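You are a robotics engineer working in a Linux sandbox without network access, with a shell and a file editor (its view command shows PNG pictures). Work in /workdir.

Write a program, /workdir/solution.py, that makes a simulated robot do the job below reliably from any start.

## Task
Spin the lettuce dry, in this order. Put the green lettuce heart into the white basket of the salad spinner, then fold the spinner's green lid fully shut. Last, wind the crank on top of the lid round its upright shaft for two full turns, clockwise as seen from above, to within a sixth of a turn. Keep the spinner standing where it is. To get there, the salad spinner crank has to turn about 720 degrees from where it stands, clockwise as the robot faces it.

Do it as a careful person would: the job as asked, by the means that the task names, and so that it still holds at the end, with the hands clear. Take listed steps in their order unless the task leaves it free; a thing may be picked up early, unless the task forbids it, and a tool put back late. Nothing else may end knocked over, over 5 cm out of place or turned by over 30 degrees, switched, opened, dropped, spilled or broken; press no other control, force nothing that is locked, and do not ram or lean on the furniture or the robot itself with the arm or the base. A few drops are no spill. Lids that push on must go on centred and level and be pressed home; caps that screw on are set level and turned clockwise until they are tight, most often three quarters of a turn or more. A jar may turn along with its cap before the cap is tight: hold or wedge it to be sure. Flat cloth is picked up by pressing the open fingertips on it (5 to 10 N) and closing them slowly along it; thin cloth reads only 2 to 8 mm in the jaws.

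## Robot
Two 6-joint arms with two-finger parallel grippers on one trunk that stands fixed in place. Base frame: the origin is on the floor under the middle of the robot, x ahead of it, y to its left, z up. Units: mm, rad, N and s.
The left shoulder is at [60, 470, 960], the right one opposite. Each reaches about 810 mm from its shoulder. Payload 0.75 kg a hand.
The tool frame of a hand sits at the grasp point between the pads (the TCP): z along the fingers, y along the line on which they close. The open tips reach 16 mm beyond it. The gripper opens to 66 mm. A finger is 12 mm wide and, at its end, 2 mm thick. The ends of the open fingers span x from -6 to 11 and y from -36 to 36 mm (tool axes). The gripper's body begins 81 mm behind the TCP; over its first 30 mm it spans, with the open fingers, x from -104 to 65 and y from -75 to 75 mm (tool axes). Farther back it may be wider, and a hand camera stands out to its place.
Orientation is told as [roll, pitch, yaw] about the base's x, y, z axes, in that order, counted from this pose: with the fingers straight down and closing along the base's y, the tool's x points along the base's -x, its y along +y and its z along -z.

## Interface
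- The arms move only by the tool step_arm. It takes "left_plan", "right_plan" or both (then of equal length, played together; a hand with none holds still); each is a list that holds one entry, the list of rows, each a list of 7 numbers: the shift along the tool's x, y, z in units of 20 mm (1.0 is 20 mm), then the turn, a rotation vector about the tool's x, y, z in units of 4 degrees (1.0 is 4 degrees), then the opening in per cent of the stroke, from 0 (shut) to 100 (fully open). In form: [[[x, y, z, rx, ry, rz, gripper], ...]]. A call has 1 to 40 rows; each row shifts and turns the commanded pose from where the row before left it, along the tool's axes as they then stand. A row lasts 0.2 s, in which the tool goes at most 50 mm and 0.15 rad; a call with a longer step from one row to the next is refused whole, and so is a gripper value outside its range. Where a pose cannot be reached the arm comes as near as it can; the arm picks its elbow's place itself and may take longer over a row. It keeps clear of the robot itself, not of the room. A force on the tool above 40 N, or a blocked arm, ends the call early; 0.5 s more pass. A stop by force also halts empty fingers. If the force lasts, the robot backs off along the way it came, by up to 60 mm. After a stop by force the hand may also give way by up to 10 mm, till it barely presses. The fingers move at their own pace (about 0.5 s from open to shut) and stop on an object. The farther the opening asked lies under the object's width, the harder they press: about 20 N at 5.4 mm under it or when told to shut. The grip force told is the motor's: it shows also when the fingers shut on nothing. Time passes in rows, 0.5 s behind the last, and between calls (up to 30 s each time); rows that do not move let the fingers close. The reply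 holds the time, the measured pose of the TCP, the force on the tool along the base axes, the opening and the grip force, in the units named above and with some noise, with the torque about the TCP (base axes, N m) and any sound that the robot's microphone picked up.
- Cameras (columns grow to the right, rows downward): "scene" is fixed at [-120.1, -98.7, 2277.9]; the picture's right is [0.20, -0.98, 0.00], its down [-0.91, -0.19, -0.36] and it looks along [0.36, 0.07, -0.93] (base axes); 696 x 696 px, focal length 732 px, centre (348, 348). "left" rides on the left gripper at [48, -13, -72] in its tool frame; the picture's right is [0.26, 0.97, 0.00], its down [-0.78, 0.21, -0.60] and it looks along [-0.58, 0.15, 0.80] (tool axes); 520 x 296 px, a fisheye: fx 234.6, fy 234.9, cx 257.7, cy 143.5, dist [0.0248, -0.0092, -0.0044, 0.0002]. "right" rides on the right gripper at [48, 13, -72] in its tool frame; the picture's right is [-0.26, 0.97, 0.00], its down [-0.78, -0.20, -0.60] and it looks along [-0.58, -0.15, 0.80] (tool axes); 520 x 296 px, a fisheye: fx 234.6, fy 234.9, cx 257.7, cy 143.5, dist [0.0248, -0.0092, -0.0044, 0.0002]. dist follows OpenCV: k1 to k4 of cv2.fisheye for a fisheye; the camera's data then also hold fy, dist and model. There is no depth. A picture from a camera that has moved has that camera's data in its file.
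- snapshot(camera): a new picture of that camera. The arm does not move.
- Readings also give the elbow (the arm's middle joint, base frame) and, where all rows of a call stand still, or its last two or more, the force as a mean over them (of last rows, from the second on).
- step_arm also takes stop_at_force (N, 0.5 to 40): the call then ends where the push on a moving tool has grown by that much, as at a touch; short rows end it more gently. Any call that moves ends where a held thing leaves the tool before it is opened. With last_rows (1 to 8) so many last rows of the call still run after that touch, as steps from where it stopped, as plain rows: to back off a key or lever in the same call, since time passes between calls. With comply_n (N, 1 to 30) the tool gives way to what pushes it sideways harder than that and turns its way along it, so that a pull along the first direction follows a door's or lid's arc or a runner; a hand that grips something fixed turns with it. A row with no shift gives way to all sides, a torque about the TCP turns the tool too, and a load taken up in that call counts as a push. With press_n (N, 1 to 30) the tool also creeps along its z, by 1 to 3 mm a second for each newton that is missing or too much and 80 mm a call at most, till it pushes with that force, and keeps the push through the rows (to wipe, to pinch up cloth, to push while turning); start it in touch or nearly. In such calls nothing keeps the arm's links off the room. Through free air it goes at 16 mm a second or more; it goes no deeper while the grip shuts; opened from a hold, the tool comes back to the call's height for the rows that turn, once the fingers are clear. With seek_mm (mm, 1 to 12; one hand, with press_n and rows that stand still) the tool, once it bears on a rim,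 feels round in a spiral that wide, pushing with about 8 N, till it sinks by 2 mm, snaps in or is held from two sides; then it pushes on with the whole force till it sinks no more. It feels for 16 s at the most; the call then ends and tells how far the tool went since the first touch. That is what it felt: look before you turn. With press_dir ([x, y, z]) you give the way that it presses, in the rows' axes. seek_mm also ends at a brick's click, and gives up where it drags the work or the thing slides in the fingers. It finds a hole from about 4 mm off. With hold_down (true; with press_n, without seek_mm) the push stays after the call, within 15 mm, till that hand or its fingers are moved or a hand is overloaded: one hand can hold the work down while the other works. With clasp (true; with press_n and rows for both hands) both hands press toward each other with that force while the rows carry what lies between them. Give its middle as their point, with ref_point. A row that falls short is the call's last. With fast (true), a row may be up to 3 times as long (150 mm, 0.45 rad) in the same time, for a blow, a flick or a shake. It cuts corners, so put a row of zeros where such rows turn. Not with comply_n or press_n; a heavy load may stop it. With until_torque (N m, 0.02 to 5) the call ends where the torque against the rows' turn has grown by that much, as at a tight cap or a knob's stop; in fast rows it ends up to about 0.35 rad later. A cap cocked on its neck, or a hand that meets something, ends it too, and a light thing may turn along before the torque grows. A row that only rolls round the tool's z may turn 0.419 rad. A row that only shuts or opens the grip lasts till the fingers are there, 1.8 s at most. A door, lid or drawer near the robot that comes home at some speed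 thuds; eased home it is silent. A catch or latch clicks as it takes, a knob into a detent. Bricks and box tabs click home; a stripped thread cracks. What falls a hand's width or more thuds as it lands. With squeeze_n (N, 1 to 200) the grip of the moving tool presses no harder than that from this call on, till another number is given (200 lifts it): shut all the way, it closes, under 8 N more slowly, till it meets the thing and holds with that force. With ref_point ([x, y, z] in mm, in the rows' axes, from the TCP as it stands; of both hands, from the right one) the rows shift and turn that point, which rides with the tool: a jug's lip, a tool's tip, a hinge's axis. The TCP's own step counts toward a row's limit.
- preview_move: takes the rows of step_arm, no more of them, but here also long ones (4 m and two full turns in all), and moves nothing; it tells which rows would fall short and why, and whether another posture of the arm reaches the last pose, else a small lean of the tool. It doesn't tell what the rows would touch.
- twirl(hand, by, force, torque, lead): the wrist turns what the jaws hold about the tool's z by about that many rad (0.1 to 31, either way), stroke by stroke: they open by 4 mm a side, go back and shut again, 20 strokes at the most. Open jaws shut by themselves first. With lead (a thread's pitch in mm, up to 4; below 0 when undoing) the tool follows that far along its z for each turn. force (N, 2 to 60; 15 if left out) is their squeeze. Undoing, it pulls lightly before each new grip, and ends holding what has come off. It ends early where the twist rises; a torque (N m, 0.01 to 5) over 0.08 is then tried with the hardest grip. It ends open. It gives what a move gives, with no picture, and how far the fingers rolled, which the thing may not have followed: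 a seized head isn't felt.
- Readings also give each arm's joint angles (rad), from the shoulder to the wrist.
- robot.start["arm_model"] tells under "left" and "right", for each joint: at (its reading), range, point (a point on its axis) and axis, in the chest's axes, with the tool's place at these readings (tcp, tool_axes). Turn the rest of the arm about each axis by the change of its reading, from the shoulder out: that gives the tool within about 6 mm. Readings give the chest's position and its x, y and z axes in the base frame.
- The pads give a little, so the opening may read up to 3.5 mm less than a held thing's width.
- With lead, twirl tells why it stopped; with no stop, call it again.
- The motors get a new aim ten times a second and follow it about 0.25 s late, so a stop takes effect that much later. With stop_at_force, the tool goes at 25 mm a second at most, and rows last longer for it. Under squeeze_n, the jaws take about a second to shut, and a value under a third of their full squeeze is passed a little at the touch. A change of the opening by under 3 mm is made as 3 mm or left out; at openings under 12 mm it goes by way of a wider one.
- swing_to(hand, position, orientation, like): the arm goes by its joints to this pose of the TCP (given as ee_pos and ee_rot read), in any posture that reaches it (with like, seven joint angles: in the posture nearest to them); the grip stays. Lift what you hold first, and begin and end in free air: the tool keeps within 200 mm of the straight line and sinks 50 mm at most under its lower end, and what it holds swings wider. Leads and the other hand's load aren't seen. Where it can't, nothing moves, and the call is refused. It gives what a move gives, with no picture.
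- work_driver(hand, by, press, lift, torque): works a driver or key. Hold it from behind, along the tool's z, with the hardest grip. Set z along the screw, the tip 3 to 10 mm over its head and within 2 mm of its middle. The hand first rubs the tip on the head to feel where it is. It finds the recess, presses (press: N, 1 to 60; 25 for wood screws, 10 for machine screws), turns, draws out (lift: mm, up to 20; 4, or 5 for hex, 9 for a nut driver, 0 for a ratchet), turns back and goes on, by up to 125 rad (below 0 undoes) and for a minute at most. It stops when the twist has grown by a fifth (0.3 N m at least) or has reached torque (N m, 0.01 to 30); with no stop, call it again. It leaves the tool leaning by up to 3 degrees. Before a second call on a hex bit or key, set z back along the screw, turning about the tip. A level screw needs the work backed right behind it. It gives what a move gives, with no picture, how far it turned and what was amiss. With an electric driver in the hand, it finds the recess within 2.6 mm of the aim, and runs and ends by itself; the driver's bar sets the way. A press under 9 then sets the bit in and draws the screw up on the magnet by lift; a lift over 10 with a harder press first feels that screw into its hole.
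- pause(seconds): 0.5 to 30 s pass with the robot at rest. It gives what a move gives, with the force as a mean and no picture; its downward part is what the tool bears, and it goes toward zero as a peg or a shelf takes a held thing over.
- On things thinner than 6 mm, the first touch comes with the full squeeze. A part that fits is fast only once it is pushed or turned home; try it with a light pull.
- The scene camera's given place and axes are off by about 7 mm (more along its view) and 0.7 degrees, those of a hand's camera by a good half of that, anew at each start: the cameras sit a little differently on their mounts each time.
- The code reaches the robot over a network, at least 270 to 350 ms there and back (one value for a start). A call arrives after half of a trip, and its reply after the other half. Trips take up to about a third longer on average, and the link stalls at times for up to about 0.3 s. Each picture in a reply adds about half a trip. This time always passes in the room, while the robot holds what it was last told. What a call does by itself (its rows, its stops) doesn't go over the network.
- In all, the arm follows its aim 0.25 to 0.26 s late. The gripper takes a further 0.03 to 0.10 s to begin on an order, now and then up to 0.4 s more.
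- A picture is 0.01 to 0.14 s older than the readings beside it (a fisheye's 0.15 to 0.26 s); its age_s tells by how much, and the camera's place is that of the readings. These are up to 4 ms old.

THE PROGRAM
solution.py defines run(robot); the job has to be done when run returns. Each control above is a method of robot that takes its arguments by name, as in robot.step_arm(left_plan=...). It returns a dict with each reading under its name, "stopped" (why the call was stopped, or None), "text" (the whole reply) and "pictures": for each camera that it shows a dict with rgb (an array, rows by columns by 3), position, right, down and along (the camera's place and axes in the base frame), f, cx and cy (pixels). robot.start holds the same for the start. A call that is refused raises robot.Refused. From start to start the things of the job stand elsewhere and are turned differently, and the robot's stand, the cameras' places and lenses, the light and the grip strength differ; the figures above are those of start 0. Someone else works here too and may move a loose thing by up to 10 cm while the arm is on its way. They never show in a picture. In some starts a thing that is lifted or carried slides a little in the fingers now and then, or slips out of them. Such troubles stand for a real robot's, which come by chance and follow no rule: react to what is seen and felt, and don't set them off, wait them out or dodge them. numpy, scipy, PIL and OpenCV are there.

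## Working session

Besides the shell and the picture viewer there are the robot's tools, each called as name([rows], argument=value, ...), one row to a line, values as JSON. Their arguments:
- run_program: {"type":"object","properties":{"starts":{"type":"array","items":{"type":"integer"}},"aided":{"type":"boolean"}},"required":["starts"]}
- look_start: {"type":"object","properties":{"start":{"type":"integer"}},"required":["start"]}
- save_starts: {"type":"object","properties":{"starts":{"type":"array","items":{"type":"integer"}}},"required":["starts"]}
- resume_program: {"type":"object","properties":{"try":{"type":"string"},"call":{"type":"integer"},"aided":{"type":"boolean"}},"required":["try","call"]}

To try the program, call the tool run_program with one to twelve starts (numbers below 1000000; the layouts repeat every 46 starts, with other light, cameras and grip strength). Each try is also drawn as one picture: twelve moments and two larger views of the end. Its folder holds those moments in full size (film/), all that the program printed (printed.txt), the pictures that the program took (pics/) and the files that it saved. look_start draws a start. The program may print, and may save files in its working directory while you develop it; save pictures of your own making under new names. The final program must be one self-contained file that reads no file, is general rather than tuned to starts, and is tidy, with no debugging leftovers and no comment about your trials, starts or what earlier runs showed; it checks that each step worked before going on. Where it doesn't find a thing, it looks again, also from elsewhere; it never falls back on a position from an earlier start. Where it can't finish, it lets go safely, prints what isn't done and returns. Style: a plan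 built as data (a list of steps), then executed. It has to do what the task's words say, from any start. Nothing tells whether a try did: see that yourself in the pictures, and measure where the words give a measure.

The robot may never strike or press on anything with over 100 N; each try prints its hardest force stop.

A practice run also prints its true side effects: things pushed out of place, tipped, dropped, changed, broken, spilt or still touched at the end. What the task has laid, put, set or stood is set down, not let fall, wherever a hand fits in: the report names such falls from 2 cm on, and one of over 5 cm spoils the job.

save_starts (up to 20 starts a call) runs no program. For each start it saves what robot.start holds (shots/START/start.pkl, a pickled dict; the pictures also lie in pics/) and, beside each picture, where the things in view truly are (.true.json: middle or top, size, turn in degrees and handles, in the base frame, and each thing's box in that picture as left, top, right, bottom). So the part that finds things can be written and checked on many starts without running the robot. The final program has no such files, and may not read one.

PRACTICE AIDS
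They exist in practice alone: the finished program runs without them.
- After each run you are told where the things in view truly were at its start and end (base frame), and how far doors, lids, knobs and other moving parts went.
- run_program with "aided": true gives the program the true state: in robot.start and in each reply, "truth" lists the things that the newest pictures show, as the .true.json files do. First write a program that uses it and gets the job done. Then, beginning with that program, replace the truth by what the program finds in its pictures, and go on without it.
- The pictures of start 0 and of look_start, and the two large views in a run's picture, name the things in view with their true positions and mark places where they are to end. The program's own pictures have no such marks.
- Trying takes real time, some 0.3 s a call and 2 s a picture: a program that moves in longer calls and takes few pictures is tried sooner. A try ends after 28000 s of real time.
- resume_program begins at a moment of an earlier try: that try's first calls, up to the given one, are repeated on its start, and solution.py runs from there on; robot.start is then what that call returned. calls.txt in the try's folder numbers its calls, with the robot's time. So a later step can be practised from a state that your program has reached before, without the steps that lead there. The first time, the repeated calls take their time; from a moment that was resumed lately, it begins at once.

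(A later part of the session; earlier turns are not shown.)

```bash
cd /workdir && ls && wc -l src/*.py && cat src/a_geometry.py src/b_vision.py
```

```text
dev
pics
runs
shots
solution.py
src
start0
  217 src/a_geometry.py
  306 src/b_vision.py
  188 src/c_arm.py
  199 src/d_choose.py
  397 src/e_job.py
 1307 total
"""Put the lettuce into the salad spinner, fold the lid shut and wind the crank two turns.

The scene camera finds the things, the hand cameras refine their places just before each grip, and
every hand pose is chosen by searching for reach and clearance. Units: mm, rad, N; base frame.
"""
import copy
from collections import namedtuple
from dataclasses import dataclass, replace

import cv2
import numpy as np
from scipy import ndimage
from scipy.spatial.transform import Rotation

# The salad spinner. Its own frame has the origin under the bowl's middle and +y toward the hinge.
TABLE_Z = 750.0
BOWL_R, BOWL_FOOT_R, BOWL_TOP = 114.0, 101.0, 862.0
RING_R, RING_Z = 100.0, 853.0
FLOOR_R, FLOOR_Z = 76.0, 760.0
HINGE_Y, HINGE_Z = 125.0, 874.0
LID_OPEN = np.radians(95)
# Parts of the lid, from its middle: x along the hinge, y toward the hinge, z out of the top face.
LID_R, LID_UNDER, LID_TOP = 115.0, -14.0, -3.0
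BAR_Y, BAR_Z, BAR_HALF, BAR_R = -139.0, -8.5, 25.0, 5.0
CRANK_R, KNOB_R, KNOB_FOOT, KNOB_WAIST, KNOB_TOP = 50.0, 12.0, 30.0, 52.0, 69.0
LETTUCE_Z, LETTUCE_HALF, LETTUCE_R = 768.0, 38.0, 18.0

# The robot.
UPPER_ARM, FOREARM, HAND, STROKE = 305.9, 300.0, 200.0, 66.0
PLATE_FRONT, PLATE_TOP = 182.0, 835.0
JOINT_LOW = np.array([-2.0, -1.2, 0.30, -2.8, 0.25, -2.9])
JOINT_HIGH = np.array([2.0, 1.40, 2.70, 2.8, 2.10, 2.9])
FINGERS_DOWN = np.diag([-1.0, 1.0, -1.0])
UP = np.array([0.0, 0.0, 1.0])


class Trouble(Exception):
    """A step did not work out."""


# ---------------------------------------------------------------- geometry

def turn(axis, angle):
    """Rotation matrices about axis 0, 1 or 2 for an array of angles."""
    angle = np.asarray(angle, float)
    i, j = (axis + 1) % 3, (axis + 2) % 3
    m = np.zeros(angle.shape + (3, 3))
    m[..., axis, axis] = 1
    m[..., i, i] = m[..., j, j] = np.cos(angle)
    m[..., j, i] = np.sin(angle)
    m[..., i, j] = -m[..., j, i]
    return m


def from_rotvec(v):
    return Rotation.from_rotvec(v).as_matrix()


def to_rotvec(m):
    return Rotation.from_matrix(m).as_rotvec()


def rotated(m, v):
    return (m @ np.asarray(v, float)[..., None])[..., 0]


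def length(v):
    return np.linalg.norm(v, axis=-1)


def unit(v):
    return v / (length(v)[..., None] + 1e-12)


def wrapped(angle):
    return (angle + np.pi) % (2 * np.pi) - np.pi


def xyz(x, y, z):
    return np.stack(np.broadcast_arrays(x, y, z), -1).astype(float)


def circle(radius, z, angles):
    return xyz(radius * np.cos(angles), radius * np.sin(angles), z)


def grid(*axes):
    """All combinations of the values, as one flat array for each axis."""
    return [a.ravel() for a in np.meshgrid(*axes, indexing="ij")]


def leaning(toward, tilt, yaw):
    """Tool axes turned by yaw, then with the fingers leant from straight down toward a bearing."""
    return turn(2, toward) @ turn(1, -tilt) @ turn(2, yaw - toward) @ FINGERS_DOWN


def corner_distance(a, b):
    """Signed distance to the quadrant in which a and b are both negative."""
    return np.hypot(np.maximum(a, 0), np.maximum(b, 0)) + np.minimum(np.maximum(a, b), 0)


def rod_distance(points, a, b):
    a, d = np.asarray(a, float), np.subtract(b, a)
    along = np.clip((points - a) @ d / (d @ d), 0, 1)
    return length(points - a - along[..., None] * d)


@dataclass(frozen=True)
class Spinner:
    """Where the spinner stands, how far its lid is open and which way the crank points on the lid."""
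    at: np.ndarray
    yaw: float
    lid: float = LID_OPEN
    crank: float = 0.0

    def body_points(self, local):
        return local @ turn(2, self.yaw).T + self.at

    def lid_frame(self):
        axes = turn(2, self.yaw) @ turn(0, -self.lid)
        return self.body_points(xyz(0, HINGE_Y, HINGE_Z)) - HINGE_Y * axes[:, 1], axes

    def lid_points(self, local):
        origin, axes = self.lid_frame()
        return local @ axes.T + origin

    def bar(self):
        return self.lid_points(xyz(0, BAR_Y, BAR_Z))

    def knob(self, height=KNOB_WAIST):
        return self.lid_points(circle(CRANK_R, height, self.crank))

    def distance(self, points, skip=()):
        """Signed distance from the points to the spinner, without the parts named in skip."""
        own = points - self.at
        r, z = np.hypot(own[..., 0], own[..., 1]), own[..., 2]
        d = corner_distance(np.abs(r - 105) - 10, z - BOWL_TOP)
        origin, axes = self.lid_frame()
        own = (points - origin) @ axes
        r, z = np.hypot(own[..., 0], own[..., 1]), own[..., 2]
        half = (LID_TOP - LID_UNDER) / 2
        d = np.minimum(d, corner_distance(r - LID_R, np.abs(z - LID_UNDER - half) - half))
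        if "handle" not in skip:
            loop = rod_distance(own, (-BAR_HALF, BAR_Y + 5, BAR_Z), (BAR_HALF, BAR_Y + 5, BAR_Z))
            d = np.minimum(d, loop - 2 * BAR_R)
        if "crank" not in skip:
            foot, top = (circle(CRANK_R, h, self.crank) for h in (KNOB_FOOT, KNOB_TOP - 8))
            d = np.minimum(d, rod_distance(own, foot, top) - KNOB_R)
            d = np.minimum(d, rod_distance(own, (0, 0, 20), foot - 8 * UP) - 9)
        return d


# ---------------------------------------------------------------- the arm's kinematics and shape

def arm_frames(shoulder, q):
    """Elbow, wrist, TCP and tool axes for joint angles (base, shoulder, elbow, three of the wrist)."""
    upper = turn(2, q[..., 0]) @ turn(1, q[..., 1])
    fore = upper @ turn(1, q[..., 2])
    axes = fore @ turn(2, q[..., 3]) @ turn(1, q[..., 4]) @ turn(2, q[..., 5])
    elbow = shoulder + UPPER_ARM * upper[..., 2]
    wrist = elbow + FOREARM * fore[..., 2]
    return elbow, wrist, wrist + HAND * axes[..., 2], axes


def arm_joints(shoulder, tcp, axes):
    """Joint angles for tool poses, elbow up. Out of reach gives a straight elbow."""
    w = tcp - HAND * axes[..., 2] - shoulder
    out = np.hypot(w[..., 0], w[..., 1])
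    base = np.arctan2(w[..., 1], w[..., 0])
    cosine = (length(w) ** 2 - UPPER_ARM ** 2 - FOREARM ** 2) / (2 * UPPER_ARM * FOREARM)
    elbow = np.arccos(np.clip(cosine, -1, 1))
    lift = np.arctan2(out, w[..., 2]) - np.arctan2(FOREARM * np.sin(elbow), UPPER_ARM + FOREARM * np.cos(elbow))
    m = np.swapaxes(turn(2, base) @ turn(1, lift + elbow), -1, -2) @ axes
    return np.stack([base, lift, elbow, np.arctan2(m[..., 1, 2], m[..., 0, 2]),
                     np.arccos(np.clip(m[..., 2, 2], -1, 1)), np.arctan2(m[..., 2, 1], -m[..., 2, 0])], -1)


def joint_slack(q):
    return np.minimum(q - JOINT_LOW, JOINT_HIGH - q).min(-1)


def gripper_balls(camera_y):
    """The gripper's rail, motor, cameras and wrist as balls (x, y, z, radius) in its tool frame."""
    rail = [(x, y, -81, 17) for x in (-25, -2) for y in (-60, -30, 0, 30, 60)]
    return np.array(rail + [(-15, 0, -112, 32), (-55, 0, -120, 18), (-90, 0, -112, 32), (48, camera_y, -76, 18),
                            (26, camera_y, -80, 12), (0, 0, -150, 33), (0, 0, -176, 33)], float)


def finger_balls(gap, tips=True):
    finger = [(-12, 15, -42, 13), (13, 15, -42, 13), (-10, 15, -60, 13), (8, 15, -60, 13)]
    if tips:
        finger += [(2, 1, 12, 4), (2, 4, 1, 7), (-3, 8, -12, 8), (6, 8, -12, 8), (-7, 12, -26, 10), (9, 12, -26, 10)]
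    return np.array([(x, side * (gap / 2 + y), z, r) for side in (-1, 1) for x, y, z, r in finger], float)


def arm_balls(shoulder, q, hand):
    """Middles and radii of balls that cover the arm and the given hand."""
    elbow, wrist, tcp, axes = arm_frames(shoulder, q)
    along = np.linspace(0, 1, 9)[:, None]
    middles = [tcp[..., None, :] + hand[:, :3] @ np.swapaxes(axes, -1, -2),
               wrist[..., None, :] + along * (elbow - wrist)[..., None, :],
               elbow[..., None, :] + along[1:5] * (shoulder - elbow)[..., None, :]]
    radii = np.r_[hand[:, 3], 40, 44, 42, 36, 32, 32, 32, 38, 46, 42, 38, 38, 38]
    return np.concatenate(middles, -2), radii


def clearance(shoulder, q, hand, spinner, skip=(), balls=()):
    """Least distance from the arm to the table, the base plate, the spinner and the given balls."""
    middles, radii = arm_balls(shoulder, q, hand)
    d = corner_distance(middles[..., 0] - PLATE_FRONT, middles[..., 2] - PLATE_TOP) - 8
    if "table" not in skip:
        d = np.minimum(d, middles[..., 2] - TABLE_Z)
    if spinner is not None:
        d = np.minimum(d, spinner.distance(middles, skip))
    for ball in balls:
        d = np.minimum(d, length(middles - ball[:3]) - ball[3])
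    return (d - radii).min(-1)
from a_geometry import *  # BUILD-DROP


# ---------------------------------------------------------------- seeing

class View:
    """One picture with its camera. A hand's view also knows its TCP and the fingers that block it."""

    def __init__(self, picture, tcp=None, fingers=np.zeros((0, 4))):
        self.position = np.array(picture["position"], float)
        self.axes = np.array([picture["right"], picture["down"], picture["along"]], float).T
        self.focal = np.array([picture["f"], picture.get("fy", picture["f"])], float)
        self.middle = np.array([picture["cx"], picture["cy"]], float)
        self.fisheye = picture.get("dist")
        self.tcp, self.fingers = tcp, fingers
        rgb = cv2.GaussianBlur(np.asarray(picture["rgb"], np.float32), (0, 0), 0.7)
        r, g, b = np.moveaxis(rgb, -1, 0)
        self.size = np.array(g.shape[::-1])
        self.green = np.clip(np.minimum(3 * (g - r), g - b) / (g + 25) * 4 - 0.15, 0, 1)
        self.wood = np.clip(np.minimum(3 * (r - g), r - b) / (r + 25) * 4 - 0.15, 0, 1)
        pale = np.sqrt(rgb.min(-1))
        self.white = pale / np.percentile(pale, 99)

    def turned(self, rotvec):
        """The same picture with the hand turned about its TCP."""
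        if self.tcp is None:
            return self
        view, tilt = copy.copy(self), from_rotvec(rotvec)
        view.position, view.axes = self.tcp + tilt @ (self.position - self.tcp), tilt @ self.axes
        view.fingers = np.c_[self.tcp + (self.fingers[:, :3] - self.tcp) @ tilt.T, self.fingers[:, 3]]
        return view

    def bent(self, angle):
        return 1 + sum(k * angle ** (2 * i + 2) for i, k in enumerate(self.fisheye))

    def pixels(self, points):
        own = (points - self.position) @ self.axes
        if self.fisheye is None:
            return own[..., :2] / np.maximum(own[..., 2:], 1) * self.focal + self.middle
        side = length(own[..., :2]) + 1e-9
        angle = np.minimum(np.arctan2(side, own[..., 2]), 1.5)
        return own[..., :2] * (angle * self.bent(angle) / side)[..., None] * self.focal + self.middle

    def rays(self, pixels):
        flat = (pixels - self.middle) / self.focal
        if self.fisheye is None:
            return unit(xyz(flat[..., 0], flat[..., 1], 1) @ self.axes.T)
        angle = radius = length(flat)
        for _ in range(5):
            angle = radius / self.bent(angle)
        flat = unit(flat) * np.sin(angle)[..., None]
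        return xyz(flat[..., 0], flat[..., 1], np.cos(angle)) @ self.axes.T

    def on_level(self, pixels, z):
        rays = self.rays(pixels)
        return self.position + rays * (z - self.position[2]) / np.minimum(rays[..., 2:], -1e-3)

    def shows(self, pixels):
        """Which pixels lie inside the picture and beside the camera's own fingers."""
        free = np.all((pixels > 2) & (pixels < self.size - 3), -1)
        if self.fisheye is not None:
            free &= length(pixels - self.middle) < 0.49 * self.size[0]
            rays = self.rays(pixels)
            for ball in self.fingers:
                free &= length(np.cross(rays, ball[:3] - self.position)) > ball[3] + 2
        return free

    def sample(self, channel, pixels):
        return ndimage.map_coordinates(channel, np.moveaxis(pixels[..., ::-1], -1, 0), order=1, mode="nearest")

    def lid_in_line(self, spinner, points, margin=0.0, before=False):
        """Which lines of sight to the points meet the lid's disc (with before: on their way there)."""
        origin, axes = spinner.lid_frame()
        eye, way = (self.position - origin) @ axes, (points - self.position) @ axes
        met = np.zeros(points.shape[:-1], bool)
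        for height in np.linspace(LID_UNDER - margin, LID_TOP + margin, 5):
            share = (height - eye[2]) / np.where(np.abs(way[..., 2]) < 1e-6, 1e-6, way[..., 2])
            inside = length(eye[:2] + share[..., None] * way[..., :2]) < LID_R + margin
            met |= inside & (share > 0) & ((share < 1) | (not before))
        return met


# Points of an outline, the way along it, the way out of the part, and what marks it in a picture.
Outline = namedtuple("Outline", "points along out channel ridge on_lid")


def drum_outline(eye, radii, heights, count):
    """Silhouette of an upright drum seen from eye: its points, the way along it and the way out."""
    angles = np.arange(count) * 2 * np.pi / count
    out = circle(1, 0, angles)
    slant = unit(out + UP * (radii[0] - radii[1]) / (heights[1] - heights[0]))
    faces_eye = np.sum(slant * (eye - circle(radii[1], heights[1], angles)), -1) > 0
    upper = faces_eye != (eye[2] > np.mean(heights))
    points = circle(np.where(upper, radii[1], radii[0]), np.where(upper, heights[1], heights[0]), angles)
    return points, np.cross(UP, out), slant + np.where(upper, 1, -1)[:, None] * UP


def bowl_outlines(view, spinner):
    """The bowl's silhouette, the basket's white ring and the edge of its floor."""
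    eye = (view.position - spinner.at) @ turn(2, spinner.yaw)
    angles = np.arange(48) * np.pi / 24
    out = circle(1, 0, angles)
    floor = circle(FLOOR_R, FLOOR_Z, angles)
    at_rim = floor + (eye - floor) * (RING_Z - FLOOR_Z) / (eye[2] - FLOOR_Z)
    seen = length(at_rim[:, :2]) < RING_R - 8
    parts = [(drum_outline(eye, (BOWL_FOOT_R, BOWL_R), (TABLE_Z, BOWL_TOP), 48), False),
             ((circle(RING_R, RING_Z, angles), np.cross(UP, out), out), True),
             ((floor[seen], np.cross(UP, out[seen]), out[seen]), False)]
    axes = turn(2, spinner.yaw)
    return [Outline(spinner.body_points(p), a @ axes.T, o @ axes.T, "white", ridge, False) for (p, a, o), ridge in parts]


def lid_outlines(view, spinner):
    """The silhouettes of the lid's disc and of its handle."""
    origin, axes = spinner.lid_frame()
    eye = (view.position - origin) @ axes
    points, along, out = drum_outline(eye, (LID_R, LID_R), (LID_UNDER, LID_TOP), 90)
    clear = np.abs(points[:, 0]) > 24
    disc = Outline(spinner.lid_points(points[clear]), along[clear] @ axes.T, out[clear] @ axes.T, "green", False, True)
    legs = xyz(np.repeat([-BAR_HALF, BAR_HALF], 3), BAR_Y + np.tile([8, 12, 16], 2), BAR_Z)
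    middles = np.tile(np.r_[xyz(np.linspace(-17, 17, 8), BAR_Y, BAR_Z), legs], (2, 1))
    along = np.tile(np.repeat(np.eye(3)[:2], [8, 6], 0), (2, 1))
    out = unit(np.cross(along, eye - middles)) * np.repeat([1, -1], 14)[:, None]
    clear = ~view.lid_in_line(spinner, spinner.lid_points(middles + (BAR_R + 2) * out), 1.0)
    points, along, out = (middles + BAR_R * out)[clear], along[clear], out[clear]
    return [disc, Outline(spinner.lid_points(points), along @ axes.T, out @ axes.T, "green", False, True)]


def across(view, outline):
    """Unit vectors across an outline and across the line of sight, pointing out of the part."""
    way = unit(np.cross(outline.along, outline.points - view.position))
    return way * np.sign(np.sum(way * outline.out, -1))[:, None]


def contrast(view, outline, shifts, width):
    """For each shift of the outline, by how much its inside outshines its outside."""
    if not len(outline.points):
        return np.zeros(len(shifts))
    points, step = outline.points + shifts[:, None], width * across(view, outline)
    channel = getattr(view, outline.channel)
    inner, outer = view.pixels(points - step), view.pixels(points + step)
    seen = np.all((outer > 0) & (outer < view.size), -1)
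    return np.mean((view.sample(channel, inner) - view.sample(channel, outer)) * seen, -1)


def edge_matches(view, spinner, outline, reach):
    """Look across an outline for its edge: points, pixels found, pixel normals, and how many were in view."""
    pixels = view.pixels(outline.points)
    way = unit(view.pixels(outline.points + outline.along) - pixels)
    normal = way[:, ::-1] * [1, -1]
    scale = np.sum(normal * (view.pixels(outline.points + across(view, outline)) - pixels), -1)
    normal *= np.sign(scale)[:, None]
    seen = view.shows(pixels)
    if not outline.on_lid:
        seen &= ~view.lid_in_line(spinner, outline.points, 4.0, before=True)
    offsets = np.arange(-reach, reach + 0.1, 0.5)
    line = pixels[:, None] + offsets[:, None] * normal[:, None]
    step = (np.maximum(np.abs(scale) * 5, 2) if outline.ridge else np.full(len(scale), 1.5))[:, None, None] * normal[:, None]
    channel = getattr(view, outline.channel)
    inner, outer = view.sample(channel, line - step), view.sample(channel, line + step)
    answer = view.sample(channel, line) - (inner + outer + np.abs(inner - outer) / 2) / 2 if outline.ridge else inner - outer
    best = np.argmax(answer * np.exp(-0.5 * (offsets / reach) ** 2), 1)
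    rows = np.arange(len(best))
    found = line[rows, best]
    good = seen & view.shows(found) & (answer[rows, best] > (0.2 if outline.on_lid else 0.04))
    return outline.points[good], found[good], normal[good], seen.sum()


Fit = namedtuple("Fit", "spinner view lid_share bowl_share count")
# How far a fit may shift the spinner (x, y, z), turn it, and turn the camera.
SCENE_SLACK = np.r_[50, 50, 10, 0.3, [1e-4] * 3]
SURVEY_SLACK = np.r_[25, 25, 5, 0.03, [0.07] * 3]
CLOSE_SLACK = np.r_[5, 5, 3, 0.015, [0.07] * 3]


def fit_spinner(first_view, first, slack, reach, tilt=(0, 0, 0)):
    """Move the spinner's model onto its edges in a picture, searching reach pixels round them.

    A hand is read some degrees wrong, so its view may also turn about the TCP; the place found is
    then the one that holds from this hand's fingers.
    """
    def take(state):
        change = state * slack
        return first_view.turned(change[4:]), replace(first, at=first.at + change[:3], yaw=first.yaw + change[3])

    state = np.r_[0, 0, 0, 0, tilt] / slack
    for reach in np.geomspace(reach, 3, 8):
        view, spinner = take(state)
        outlines = [o for o in lid_outlines(view, spinner) + bowl_outlines(view, spinner) if len(o.points)]
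        matches = [edge_matches(view, spinner, o, reach) for o in outlines]
        points, found, normal = (np.concatenate([m[i] for m in matches]) for i in range(3))
        local = (points - spinner.at) @ turn(2, spinner.yaw)

        def misses(state):
            view, spinner = take(state)
            return np.sum((view.pixels(spinner.body_points(local)) - found) * normal, -1)

        for _ in range(4):
            miss = misses(state)
            slope = np.stack([misses(state + 1e-3 * e) - miss for e in np.eye(7)], -1) / 1e-3
            weight = 1 / (1 + (miss / max(1.0, reach / 5)) ** 2) / max(2.0, reach / 2) ** 2
            state = state - np.linalg.solve(slope.T * weight @ slope + np.eye(7), slope.T * weight @ miss + state)
    fitting = np.abs(misses(state)) < 1.5
    on_lid = np.concatenate([np.full(len(m[0]), o.on_lid) for o, m in zip(outlines, matches)])
    shares = [np.sum(fitting & (on_lid == part)) / max(20, sum(m[3] for o, m in zip(outlines, matches) if o.on_lid == part))
              for part in (True, False)]
    view, spinner = take(state)
    return Fit(spinner, view, *shares, int(fitting.sum()))


def fit_by_hand(view, spinner, slack):
    """The best of several fits that start with the hand turned a little to each side."""
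    tilts = [np.zeros(3)] + [view.axes @ way for way in circle(0.06, 0, np.arange(6) * np.pi / 3)]
    return max((fit_spinner(view, spinner, slack, 22, tilt) for tilt in tilts), key=lambda fit: fit.count)


def crank_angle(view, spinner):
    """The crank's angle on the lid at which the wooden knob shows best, and how well it shows."""
    angles = np.radians(np.arange(360))
    inner, outer = [], []
    for height in np.linspace(KNOB_FOOT + 10, KNOB_TOP - 7, 4):
        middles = spinner.lid_points(circle(CRANK_R, height, angles))
        side = unit(np.cross(spinner.lid_frame()[1][:, 2], middles - view.position))
        inner += [middles + side * by for by in (-7, -3, 3, 7)]
        outer += [middles + side * by for by in (-18, 18)]
    inner, outer = (view.pixels(np.array(points)) for points in (inner, outer))
    seen = view.shows(inner) & ~view.lid_in_line(spinner, spinner.lid_points(circle(CRANK_R, KNOB_WAIST, angles)), before=True)
    score = np.mean(view.sample(view.wood, inner) * seen, 0) - 0.7 * np.mean(view.sample(view.wood, outer), 0)
    score = ndimage.gaussian_filter1d(score, 4, mode="wrap")
    return wrapped(angles[np.argmax(score)]), score.max()


def search_spinner(view, lid):
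    """Search the whole table top for the spinner: the bowl's circle first, then the lid round it."""
    xs, ys = np.arange(220, 780, 8.0), np.arange(-440, 440, 8.0)
    probe = Spinner(xyz(450, 0, 0), 0.0, lid)
    places = xyz(*grid(xs, ys), 0)
    if lid > 0:
        rim, _, floor = bowl_outlines(view, probe)
        score = 2 * contrast(view, rim, places - probe.at, 8) + contrast(view, floor, places - probe.at, 8)
    else:
        score = contrast(view, lid_outlines(view, probe)[0], places - probe.at, 8)
    score = score.reshape(len(xs), len(ys))
    peaks = np.flatnonzero(score == ndimage.maximum_filter(score, 7))
    shifts = xyz(*grid([-8, 0, 8], [-8, 0, 8]), 0)
    guesses = []
    for peak in peaks[np.argsort(-score.ravel()[peaks])[:4]]:
        for yaw in np.arange(0, 2 * np.pi, 0.07):
            guess = Spinner(places[peak], yaw, lid)
            disc, handle = (contrast(view, o, shifts, 5) for o in lid_outlines(view, guess))
            guesses.append((score.ravel()[peak] + np.max(disc + 0.3 * handle), guess))
    return max(guesses, key=lambda g: g[0])[1]


Leafy = namedtuple("Leafy", "middle heading size ray whole")


def green_things(view, spinner, level):
    """Green patches other than the lid, as they would lie at a level: middle, heading and size."""
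    labels, count = ndimage.label(ndimage.binary_opening(view.green > 0.4))
    things = []
    for label in range(1, count + 1):
        pixels = np.argwhere(labels == label)[:, ::-1].astype(float)
        if len(pixels) < 25:
            continue
        points = view.on_level(pixels, level)
        whole = view.shows(pixels).mean() > 0.98
        if spinner is not None:
            margin = 16.0 if view.tcp is not None else 7.0
            hinge = spinner.body_points(xyz(0, HINGE_Y - 5, HINGE_Z - 12))
            rays = view.rays(pixels)
            mine = view.lid_in_line(spinner, points, margin)
            for part in (hinge, spinner.bar()):
                mine |= length(np.cross(rays, part - view.position)) < 28 + margin
            whole &= not mine.any()
            pixels, points = pixels[~mine], points[~mine]
        if len(pixels) < 25:
            continue
        ray = unit(view.rays(pixels).mean(0))
        middle = view.on_level(view.pixels(view.position + ray), level)
        spread, ways = np.linalg.eigh(np.cov(points[:, :2].T))
        things.append(Leafy(middle, np.arctan2(ways[1, 1], ways[0, 1]), 4 * np.sqrt(np.abs(spread[::-1])), ray, whole))
    return things


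def spot_lettuce(view, spinner, level=LETTUCE_Z, near=None, within=np.inf):
    """The green patch that is most like the lettuce in size, or None."""
    def misfit(thing):
        return length(np.log(thing.size / [70, 42])) + (0 if near is None else length(thing.middle - near) / 300)

    things = [t for t in green_things(view, spinner, level)
              if 25 < t.size[0] < 130 and 10 < t.size[1] < 85 and 100 < t.middle[0] < 900 and abs(t.middle[1]) < 700
              and (near is None or length(t.middle - near) < within)]
    return min(things, key=misfit, default=None)


def held_middle(view, spinner, expected):
    """Where the lettuce in the other hand is: the point on its line of sight nearest to the expected one."""
    far = length(expected - view.position)
    things = green_things(view, None, expected[2] - 1000)
    misses = [length(view.position + far * thing.ray - expected) for thing in things]
    if min(misses, default=np.inf) > 35:
        raise Trouble("the lettuce does not show in the other hand")
    ray = things[int(np.argmin(misses))].ray
    print("  held", (view.position + ray * (ray @ (expected - view.position)) - expected).round(1))  # DEV
    return view.position + ray * (ray @ (expected - view.position))
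```

```bash
cd /workdir && cat src/c_arm.py src/d_choose.py
```

```text
from b_vision import *  # BUILD-DROP


# ---------------------------------------------------------------- moving

class Pose(namedtuple("Pose", "tcp axes")):
    """Place and axes of a tool, or arrays of them."""

    def back(self, by):
        return Pose(self.tcp - by * self.axes[..., 2], self.axes)

    def shifted(self, by):
        return Pose(self.tcp + by, self.axes)

    def pick(self, index):
        return Pose(self.tcp[index], self.axes[index])

    def carry(self, balls):
        """Balls that are given in the tool frame, in the base frame."""
        return np.c_[self.tcp + balls[:, :3] @ self.axes.T, balls[:, 3]]


NO_BALLS = np.zeros((0, 4))


class Arm:
    """One arm: its readings, the pose it was last told to take, and what it holds."""

    def __init__(self, robot, side):
        self.robot, self.side = robot, side
        start = robot.start
        self.shoulder = start["chest position"] + np.array(start["arm_model"][side]["point"][1]) @ start["chest axes"]
        self.note(start)
        self.home = self.aim = self.pose
        self.aim_is_known = True
        self.opening = STROKE
        self.trim = np.zeros(3)
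        self.load = NO_BALLS
        mount = dict(start["pictures"][side])
        mount["position"] = (mount["position"] - self.pose.tcp) @ self.pose.axes
        mount.update({key: mount[key] @ self.pose.axes for key in ("right", "down", "along")})
        self.eye = View(mount, np.zeros(3), finger_balls(STROKE))

    def note(self, reply):
        axes = Rotation.from_euler("xyz", reply[self.side + "_ee_rot"]).as_matrix() @ FINGERS_DOWN
        self.pose = Pose(np.array(reply[self.side + "_ee_pos"], float), axes)
        self.gap = reply[self.side + "_finger_gap"]
        self.readings = reply[self.side + "_joint angles"]
        self.heard = str(reply.get("heard") or "")

    def joints(self, pose):
        return arm_joints(self.shoulder, *pose)

    def shape(self, gap=None, tips=True, load=NO_BALLS):
        """The hand as balls in its tool frame."""
        fingers = finger_balls(self.opening if gap is None else gap, tips)
        return np.r_[gripper_balls(self.eye.position[1]), fingers, load]

    def bulk(self):
        """A few large balls round the arm as it stands, for the other arm to keep clear of."""
        middles, radii = arm_balls(self.shoulder, self.joints(self.pose), np.array([(0, 0, -10, 50), (-15, 0, -95, 108)]))
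        return np.c_[middles, radii][[0, 1, 2, 4, 6, 8, 10]]

    def room(self, pose, shape, spinner, skip=(), balls=()):
        """Clearance at each of the poses; minus infinity where the joints don't allow the pose."""
        q = self.joints(pose)
        allowed = joint_slack(q) > 0
        room = np.full(allowed.shape, -np.inf)
        room[allowed] = clearance(self.shoulder, q[allowed], shape, spinner, skip, balls)
        return room

    def strain(self, pose):
        """A cost that grows from 0 to 1 as a pose nears the joints' limits."""
        return np.clip(1 - joint_slack(self.joints(pose)) / 0.3, 0, 1) ** 2

    def look(self):
        picture = self.robot.snapshot(camera=self.side)["pictures"][self.side]
        return View(picture, self.pose.tcp, self.pose.carry(finger_balls(self.gap)))

    def play(self, poses, **options):
        """Run through the poses, a row each. Raises Trouble where the arm stops or falls short."""
        heard = ""
        for first in range(0, len(poses), 40):
            rows = []
            for pose in poses[first:first + 40]:
                pose = pose.shifted(self.trim)
                rows.append(np.r_[(pose.tcp - self.aim.tcp) @ self.aim.axes / 20,
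                                  to_rotvec(self.aim.axes.T @ pose.axes) / np.radians(4),
                                  100 * self.opening / STROKE].tolist())
                self.aim = pose
            try:
                reply = self.robot.step_arm(**{self.side + "_plan": [rows]}, **options)
            except self.robot.Refused as refusal:
                fault = f"move refused ({refusal})"
            else:
                self.note(reply)
                heard += self.heard
                fault = reply["stopped"] or ("out of reach" if "out of reach" in reply["text"] else None)
            if fault:
                self.aim, self.trim, self.aim_is_known = self.pose, np.zeros(3), False
                raise Trouble(f"{self.side} arm: {fault}")
        self.heard = heard

    def target(self):
        return self.aim.shifted(-self.trim)

    def line(self, goal, step=15.0, **options):
        """Go straight to a pose, by step mm a row."""
        start = self.target()
        spin = to_rotvec(start.axes.T @ goal.axes)
        count = int(max(length(goal.tcp - start.tcp) / step, length(spin) / 0.08)) + 1
        self.play([Pose(start.tcp + (goal.tcp - start.tcp) * s, start.axes @ from_rotvec(spin * s))
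                   for s in np.arange(1, count + 1) / count], **options)

    def reach(self, goal, step=15.0):
        """Go straight to a pose, then make up for the sag of the soft joints."""
        self.line(goal, step)
        miss = goal.tcp - self.pose.tcp
        if length(miss) > 3:
            self.trim = np.clip(self.trim + 0.8 * miss, -25, 25)
            self.play([goal] * 2)

    def grip(self, opening, squeeze=None):
        """Set the opening where the hand stands. Gives the gap that the fingers then have."""
        self.opening = float(np.clip(opening, 0, STROKE))
        self.play([self.target()] * 2, **({} if squeeze is None else {"squeeze_n": squeeze}))
        return self.gap

    def regain_aim(self):
        """After a stop, tell the arm its pose outright, so that rows count from a known pose again."""
        angles = Rotation.from_matrix(self.pose.axes @ FINGERS_DOWN).as_euler("xyz")
        try:
            reply = self.robot.swing_to(hand=self.side, position=self.pose.tcp.tolist(),
                                        orientation=angles.tolist(), like=list(self.readings))
        except self.robot.Refused:
            return
        self.aim, self.trim, self.aim_is_known = self.pose, np.zeros(3), True
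        self.note(reply)

    def route(self, goal, spinner, balls):
        """A short joint path to the goal that keeps wide of everything: a curve bent by random search."""
        first, last = self.joints(self.target()), self.joints(goal)
        shape = self.shape(max(self.gap, self.opening), load=self.load)
        rng = np.random.default_rng(0)

        def curves(bends, count):
            s = np.linspace(0, 1, count)[:, None]
            return first + s * (last - first) + 3 * s * (1 - s) * ((1 - s) * bends[:, :1] + s * bends[:, 1:])

        def judge(bends):
            q = curves(bends, 25)
            room = clearance(self.shoulder, q, shape, spinner, (), balls)
            tcp = arm_frames(self.shoulder, q)[2]
            astray = np.maximum(tcp[..., 0] - 600, 0) + np.maximum(np.abs(tcp[..., 1]) - 340, 0)
            low = np.maximum(np.minimum(870 + 2 * astray, 1100) - tcp[..., 2], 0)
            off_table = np.maximum(300 - tcp[..., 0], 0) * len(self.load)
            beyond = np.maximum(min(0, joint_slack(first)) - joint_slack(q), 0)
            cost = (np.mean(np.maximum(60 - room, 0) ** 2 + 3 * np.maximum(25 - room, 0) ** 2 + low + off_table / 2, 1)
                    + 3000 * beyond.max(1) + length(np.diff(tcp, axis=1)).sum(1) / 4 + 15 * length(np.diff(q, axis=1)).sum(1))
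            return cost, room

        best = np.zeros((2, 6))
        for spread in (0.8, 0.5, 0.3, 0.2, 0.1, 0.6, 0.3, 0.15):
            bends = best + spread * rng.normal(size=(80, 2, 6)) * rng.random((80, 1, 1)) * [0.7, 1, 1, 1, 1, 1]
            bends[0] = best
            cost, room = judge(bends)
            best, room = bends[np.argmin(cost)], room[np.argmin(cost)]
            if spread == 0.1 and room.min() > 25:
                break
        if room.min() < min(12, room[0] - 4, room[-1] - 4):
            raise Trouble(f"{self.side} arm: no free way")
        return curves(best[None], 400)[0]

    def travel(self, goal, spinner, balls=()):
        """Go to a pose through free air, with a gentle start and end."""
        if not self.aim_is_known:
            self.regain_aim()
        q = self.route(goal, spinner, balls)
        path = Pose(*arm_frames(self.shoulder, q)[2:])
        spin = length(to_rotvec(np.swapaxes(path.axes[:-1], 1, 2) @ path.axes[1:]))
        pace = np.max([length(np.diff(path.tcp, axis=0)) / 36, spin / 0.125, np.abs(np.diff(q, axis=0)).max(1) / 0.16], 0)
        done = np.r_[0, np.cumsum(pace)]
        speeds = np.ones(int(done[-1]) + 3)
        speeds[[0, -1]] = 0.4
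        marks = np.searchsorted(done, np.cumsum(speeds) / speeds.sum() * done[-1]).clip(0, len(q) - 1)
        leave = [self.target()] if self.trim.any() else []
        self.trim = np.zeros(3)
        self.play(leave + [path.pick(mark) for mark in marks[:-1]] + [goal])
from c_arm import *  # BUILD-DROP


# ---------------------------------------------------------------- choosing hand poses

GRIP_DEPTH, PICK_STANDOFF, RELEASE_GAP = 5.0, 100.0, 56.0
TAKE_SHORT, TAKE_STANDOFF = 8.0, 120.0
PINCH_STANDOFF = 75.0
# How far the TCP stays short of a part, the opening to come and to go with, and the gap that holds it.
Pinch = namedtuple("Pinch", "short come go least most")
PINCHES = {"handle": Pinch(2.0, 36.0, 22.0, 4.0, 18.0), "crank": Pinch(3.0, 60.0, 50.0, 14.0, 34.0)}
Choice = namedtuple("Choice", "score arm pose detail")


def best_of(choices, what):
    best = max(choices, key=lambda choice: choice.score)
    if not np.isfinite(best.score):
        raise Trouble(f"no arm pose for {what}")
    return best


def search(judge, low, high, count=3000):
    """Seek the numbers between low and high that judge scores best. Gives the score and the numbers."""
    rng = np.random.default_rng(1)
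    low, high = np.array(low, float), np.array(high, float)
    tries = rng.uniform(low, high, (count, len(low)))
    for spread in (0.1, 0.05, 0.025, 0):
        scores = judge(*tries.T)
        order = np.argsort(-scores)[:12]
        score, best = scores[order[0]], tries[order]
        nearby = np.repeat(best, 40, 0) + rng.normal(size=(480, len(low))) * spread * (high - low)
        tries = np.r_[best, nearby.clip(low, high)]
    return score, best[0]


def bearing(arm, point):
    return np.arctan2(*(point - arm.shoulder)[1::-1])


def flipped(value):
    """No turn or half a turn about the fingers, by the sign of a searched number."""
    return turn(2, np.pi * (value > 0))


def choose_view(arm, spinner, points, distance, balls, near=None):
    """A pose from which the hand's camera shows the points, from about the distance."""
    middle = points.mean(0)
    usual = arm.joints(arm.pose if near is None else near)

    def poses(toward, tilt, yaw, left, down, far):
        axes = leaning(bearing(arm, middle) + toward, tilt, bearing(arm, middle) + yaw)
        way = arm.eye.rays(arm.eye.middle + np.stack([left, down], -1))
        return Pose(middle - rotated(axes, arm.eye.position + way * (far * distance)[..., None]), axes)

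    def judge(*numbers):
        pose = poses(*numbers)
        room = arm.room(pose, arm.shape(STROKE, load=arm.load), spinner, (), balls)
        free = room > 35
        shown = np.zeros(len(room))
        local = (points - pose.tcp[free, None]) @ pose.axes[free]
        shown[free] = arm.eye.shows(arm.eye.pixels(local)).mean(-1)
        score = (100 * shown + np.minimum(room, 70) / 3 - 20 * numbers[-1] - 8 * arm.strain(pose)
                 - 4 * length(arm.joints(pose) - usual))
        return np.where(free, score, -np.inf)

    score, numbers = search(judge, (-1.5, 0, -np.pi, -50, -90, 0.9), (1.5, 1.3, np.pi, 50, 20, 1.6), 1500)
    return Choice(score, arm, poses(*numbers), None)


def choose_pick(arm, spinner, lettuce, balls):
    """A grip across the lettuce, as upright as reach and room allow."""
    def poses(toward, tilt, skew, flip):
        axes = leaning(toward, tilt, lettuce.heading + skew) @ flipped(flip)
        lift = 20 * np.abs(axes[..., 2, 1])
        return Pose(lettuce.middle - axes[..., 2] * (GRIP_DEPTH + lift)[..., None], axes)

    def judge(toward, tilt, skew, flip):
        pose = poses(toward, tilt, skew, flip)
        shape = arm.shape(STROKE)
        room = np.min([arm.room(pose.back(by), shape, spinner, ("table",), balls) for by in (0, 50, PICK_STANDOFF)], 0)
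        room = np.minimum(room, arm.room(pose, arm.shape(STROKE, tips=False), None))
        return (np.minimum(room, 28) - 14 * tilt - 50 * np.abs(pose.axes[:, 2, 1]) - 40 * skew ** 2
                - 10 * arm.strain(pose) - 2 * length(arm.joints(pose) - arm.joints(arm.pose)))

    score, numbers = search(judge, (-np.pi, 0, -0.6, -1), (np.pi, 1.05, 0.6, 1), 6000)
    return Choice(score, arm, poses(*numbers), None)


def choose_set_down(arm, spinner, load, balls):
    """A pose that rests the load on the basket's floor, and the way in. The detail is the pose above and the clearance."""
    def poses(toward, tilt, yaw, x, y, drop, slant):
        axes = leaning(bearing(arm, spinner.at) + toward, tilt, yaw)
        lowest = np.min(axes[..., 2, :] @ load[:, :3].T - load[:, 3], -1)
        middle = rotated(axes, load[:, :3].mean(0))
        tcp = spinner.at + xyz(x - middle[..., 0], y - middle[..., 1], FLOOR_Z + drop - lowest)
        way = UP * (1 - slant)[..., None] - axes[..., 2] * slant[..., None]
        return Pose(tcp, axes), way / way[..., 2:] * (BOWL_TOP - FLOOR_Z + 35)

    def judge(*numbers):
        pose, way = poses(*numbers)
        shape = arm.shape(RELEASE_GAP, load=load)
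        room = np.full(len(way), np.inf)
        for share in (0, 1, 0.15, 0.3, 0.5, 0.75):
            left = room > -20
            room[left] = np.minimum(room[left], arm.room(pose.shifted(way * share).pick(left), shape, spinner, ("table",), balls))
        _, tilt, _, x, y, drop, _ = numbers
        fall = (pose.tcp + rotated(pose.axes, load[:, :3].mean(0)))[:, 2] - spinner.at[2] - FLOOR_Z - LETTUCE_R
        tips = np.min(pose.tcp[:, None, 2] + pose.axes[:, 2, :] @ shape[:-len(load), :3].T - shape[:-len(load), 3], -1)
        return (np.minimum(room, 24) - 0.4 * fall - 0.5 * drop - 3 * tilt - np.hypot(x, y) ** 2 / 400
                - 3 * arm.strain(pose) - np.maximum(spinner.at[2] + FLOOR_Z + 3 - tips, 0))

    score, numbers = search(judge, (-1.8, 0, -np.pi, -26, -26, 2, 0), (1.8, 1.0, np.pi, 26, 26, 12, 1), 5000)
    pose, way = poses(*numbers)
    room = arm.room(Pose(pose.tcp + way * np.array([[0], [0.25], [0.5]]), pose.axes), arm.shape(RELEASE_GAP), spinner, ("table",))
    return Choice(score, arm, pose, (pose.shifted(way), room.min()))


def choose_handover(giver, taker, spinner):
    """Poses for both hands: the taker's fingers come along the lettuce, across the giver's fingers."""
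    def poses(x, y, z, toward, tilt, yaw, side, pitch, flip):
        middle, axes = xyz(x, y, z), leaning(toward, tilt, yaw)
        facing = axes @ flipped(side) @ turn(1, -np.pi / 2 - pitch) @ turn(2, np.pi / 2) @ flipped(flip)
        return Pose(middle - rotated(axes, giver.load[:, :3].mean(0)), axes), Pose(middle, facing).back(TAKE_SHORT)

    def judge(*numbers):
        give, take = poses(*numbers)
        room = np.full(len(give.tcp), np.inf)
        for arm, pose in ((giver, give), (taker, take), (taker, take.back(TAKE_STANDOFF)), (giver, give.back(70))):
            left = room > 0
            room[left] = np.minimum(room[left], arm.room(pose.pick(left), arm.shape(STROKE), spinner))
        left = room > 0
        ours, theirs = (arm_balls(arm.shoulder, arm.joints(pose.pick(left)), gripper_balls(arm.eye.position[1]))
                        for arm, pose in ((giver, give), (taker, take)))
        apart = length(ours[0][:, :, None] - theirs[0][:, None]) - ours[1][:, None] - theirs[1]
        room[left] = np.minimum(room[left], 1.5 * apart.min((1, 2), initial=np.inf))
        x, y, z, _, _, _, _, pitch, _ = numbers
        eye = take.back(60).tcp + rotated(take.axes, taker.eye.position)
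        behind = eye[:, None] + unit(xyz(x, y, z) - eye)[:, None] * np.arange(160, 600, 40)[:, None]
        lid_behind = np.maximum(LID_R + 70 - length(behind - spinner.lid_frame()[0]).min(1), 0)
        return (np.minimum(room, 50) - (z - TABLE_Z) / 12 - np.abs(400 - x) / 8 - 15 * pitch - lid_behind / 3
                - 12 * (giver.strain(give) + taker.strain(take)) - 3 * length(giver.joints(give) - giver.joints(giver.pose)))

    score, numbers = search(judge, (280, -160, 880, -np.pi, 0, -np.pi, -1, 0.1, -1),
                            (560, 160, 1300, np.pi, 1.7, np.pi, 1, 0.5, 1), 60000)
    return Choice(score, taker, *poses(*numbers)[::-1])


def lid_hold(spinner, part, lid, roll, lean, flip):
    """The pose that pinches the lid's handle or the crank's knob, rolled round it and leant along it."""
    spinner = replace(spinner, lid=lid)
    rolled = turn(0, -np.pi / 2 - roll) if part == "handle" else turn(2, roll) @ FINGERS_DOWN
    axes = spinner.lid_frame()[1] @ rolled @ turn(1, lean) @ flipped(flip)
    return Pose((spinner.bar() if part == "handle" else spinner.knob()) + 0 * axes[..., 2], axes).back(PINCHES[part].short)


def choose_lid_hold(arm, spinner, part, balls):
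    """A hold that lasts from the open to the shut lid. The detail gives the pose for a spinner and angle."""
    def pose_at(spinner, lid, roll, more_roll, lean, more_lean, flip):
        done = 1 - lid / LID_OPEN
        return lid_hold(spinner, part, lid, roll + more_roll * done, lean + more_lean * done, flip)

    def judge(*numbers):
        roll, more_roll, lean, more_lean, _ = numbers = np.array(numbers)
        steepest = np.maximum(np.abs(lean), np.abs(lean + more_lean))
        score = -6 * np.abs(more_roll) - 10 * np.abs(more_lean) - 8 * steepest ** 2
        allowed = steepest < 0.95
        if part == "handle":
            in_loop = np.maximum(roll, roll + more_roll)
            allowed &= in_loop < np.radians(106)
            score -= (10 * np.maximum(in_loop - 1.3, 0) + 6 * steepest * np.maximum(np.sin(in_loop), 0)
                      + 10 * np.maximum(np.abs(roll) - 0.6, 0))
        room, strain = np.where(allowed, np.inf, -np.inf), np.zeros(len(roll))
        stages = [(lid, 0, 24) for lid in np.linspace(0, LID_OPEN, 9)[[0, 8, 4, 2, 6, 1, 3, 5, 7]]]
        for lid, back, gap in stages + [(LID_OPEN, 0, 50), (LID_OPEN, PINCH_STANDOFF, 50), (0, 55, 24)]:
            left = room > -10
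            pose = pose_at(spinner, lid, *numbers[:, left]).back(back)
            here = arm.room(pose, arm.shape(gap, tips=False), replace(spinner, lid=lid), (part,), balls)
            room[left], strain[left] = np.minimum(room[left], here), np.maximum(strain[left], arm.strain(pose))
        return score + 1.5 * np.minimum(room, 22) - 5 * strain

    rolls = ((-1.2, -0.3), (1.85, 2.0)) if part == "handle" else ((-np.pi, -0.5), (np.pi, 0.5))
    score, numbers = search(judge, (*rolls[0], -0.95, -0.6, -1), (*rolls[1], 0.95, 0.6, 1), 6000)
    return Choice(score, arm, pose_at(spinner, LID_OPEN, *numbers), (part, lambda *now: pose_at(*now, *numbers)))


def choose_crank_hold(arm, spinner, balls):
    """A grip on the knob that can be carried right round without turning the hand."""
    def poses(crank, toward, tilt, flip):
        toward = toward + bearing(arm, spinner.at)
        axes = leaning(toward, tilt, toward) @ flipped(flip)
        return Pose(replace(spinner, crank=crank).knob() + 0 * axes[..., 2], axes).back(PINCHES["crank"].short)

    def judge(*numbers):
        stages = [poses(crank, *numbers) for crank in np.arange(12) * np.pi / 6] + [poses(spinner.crank, *numbers).back(PINCH_STANDOFF)]
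        room = np.min([arm.room(pose, arm.shape(50), spinner, ("crank",), balls) for pose in stages], 0)
        return np.minimum(room, 25) - 15 * numbers[1] - 15 * np.max([arm.strain(pose) for pose in stages], 0)

    score, numbers = search(judge, (-1.0, 0, -1), (1.0, 1.1, 1), 600)
    return Choice(score, arm, poses(spinner.crank, *numbers), None)
```

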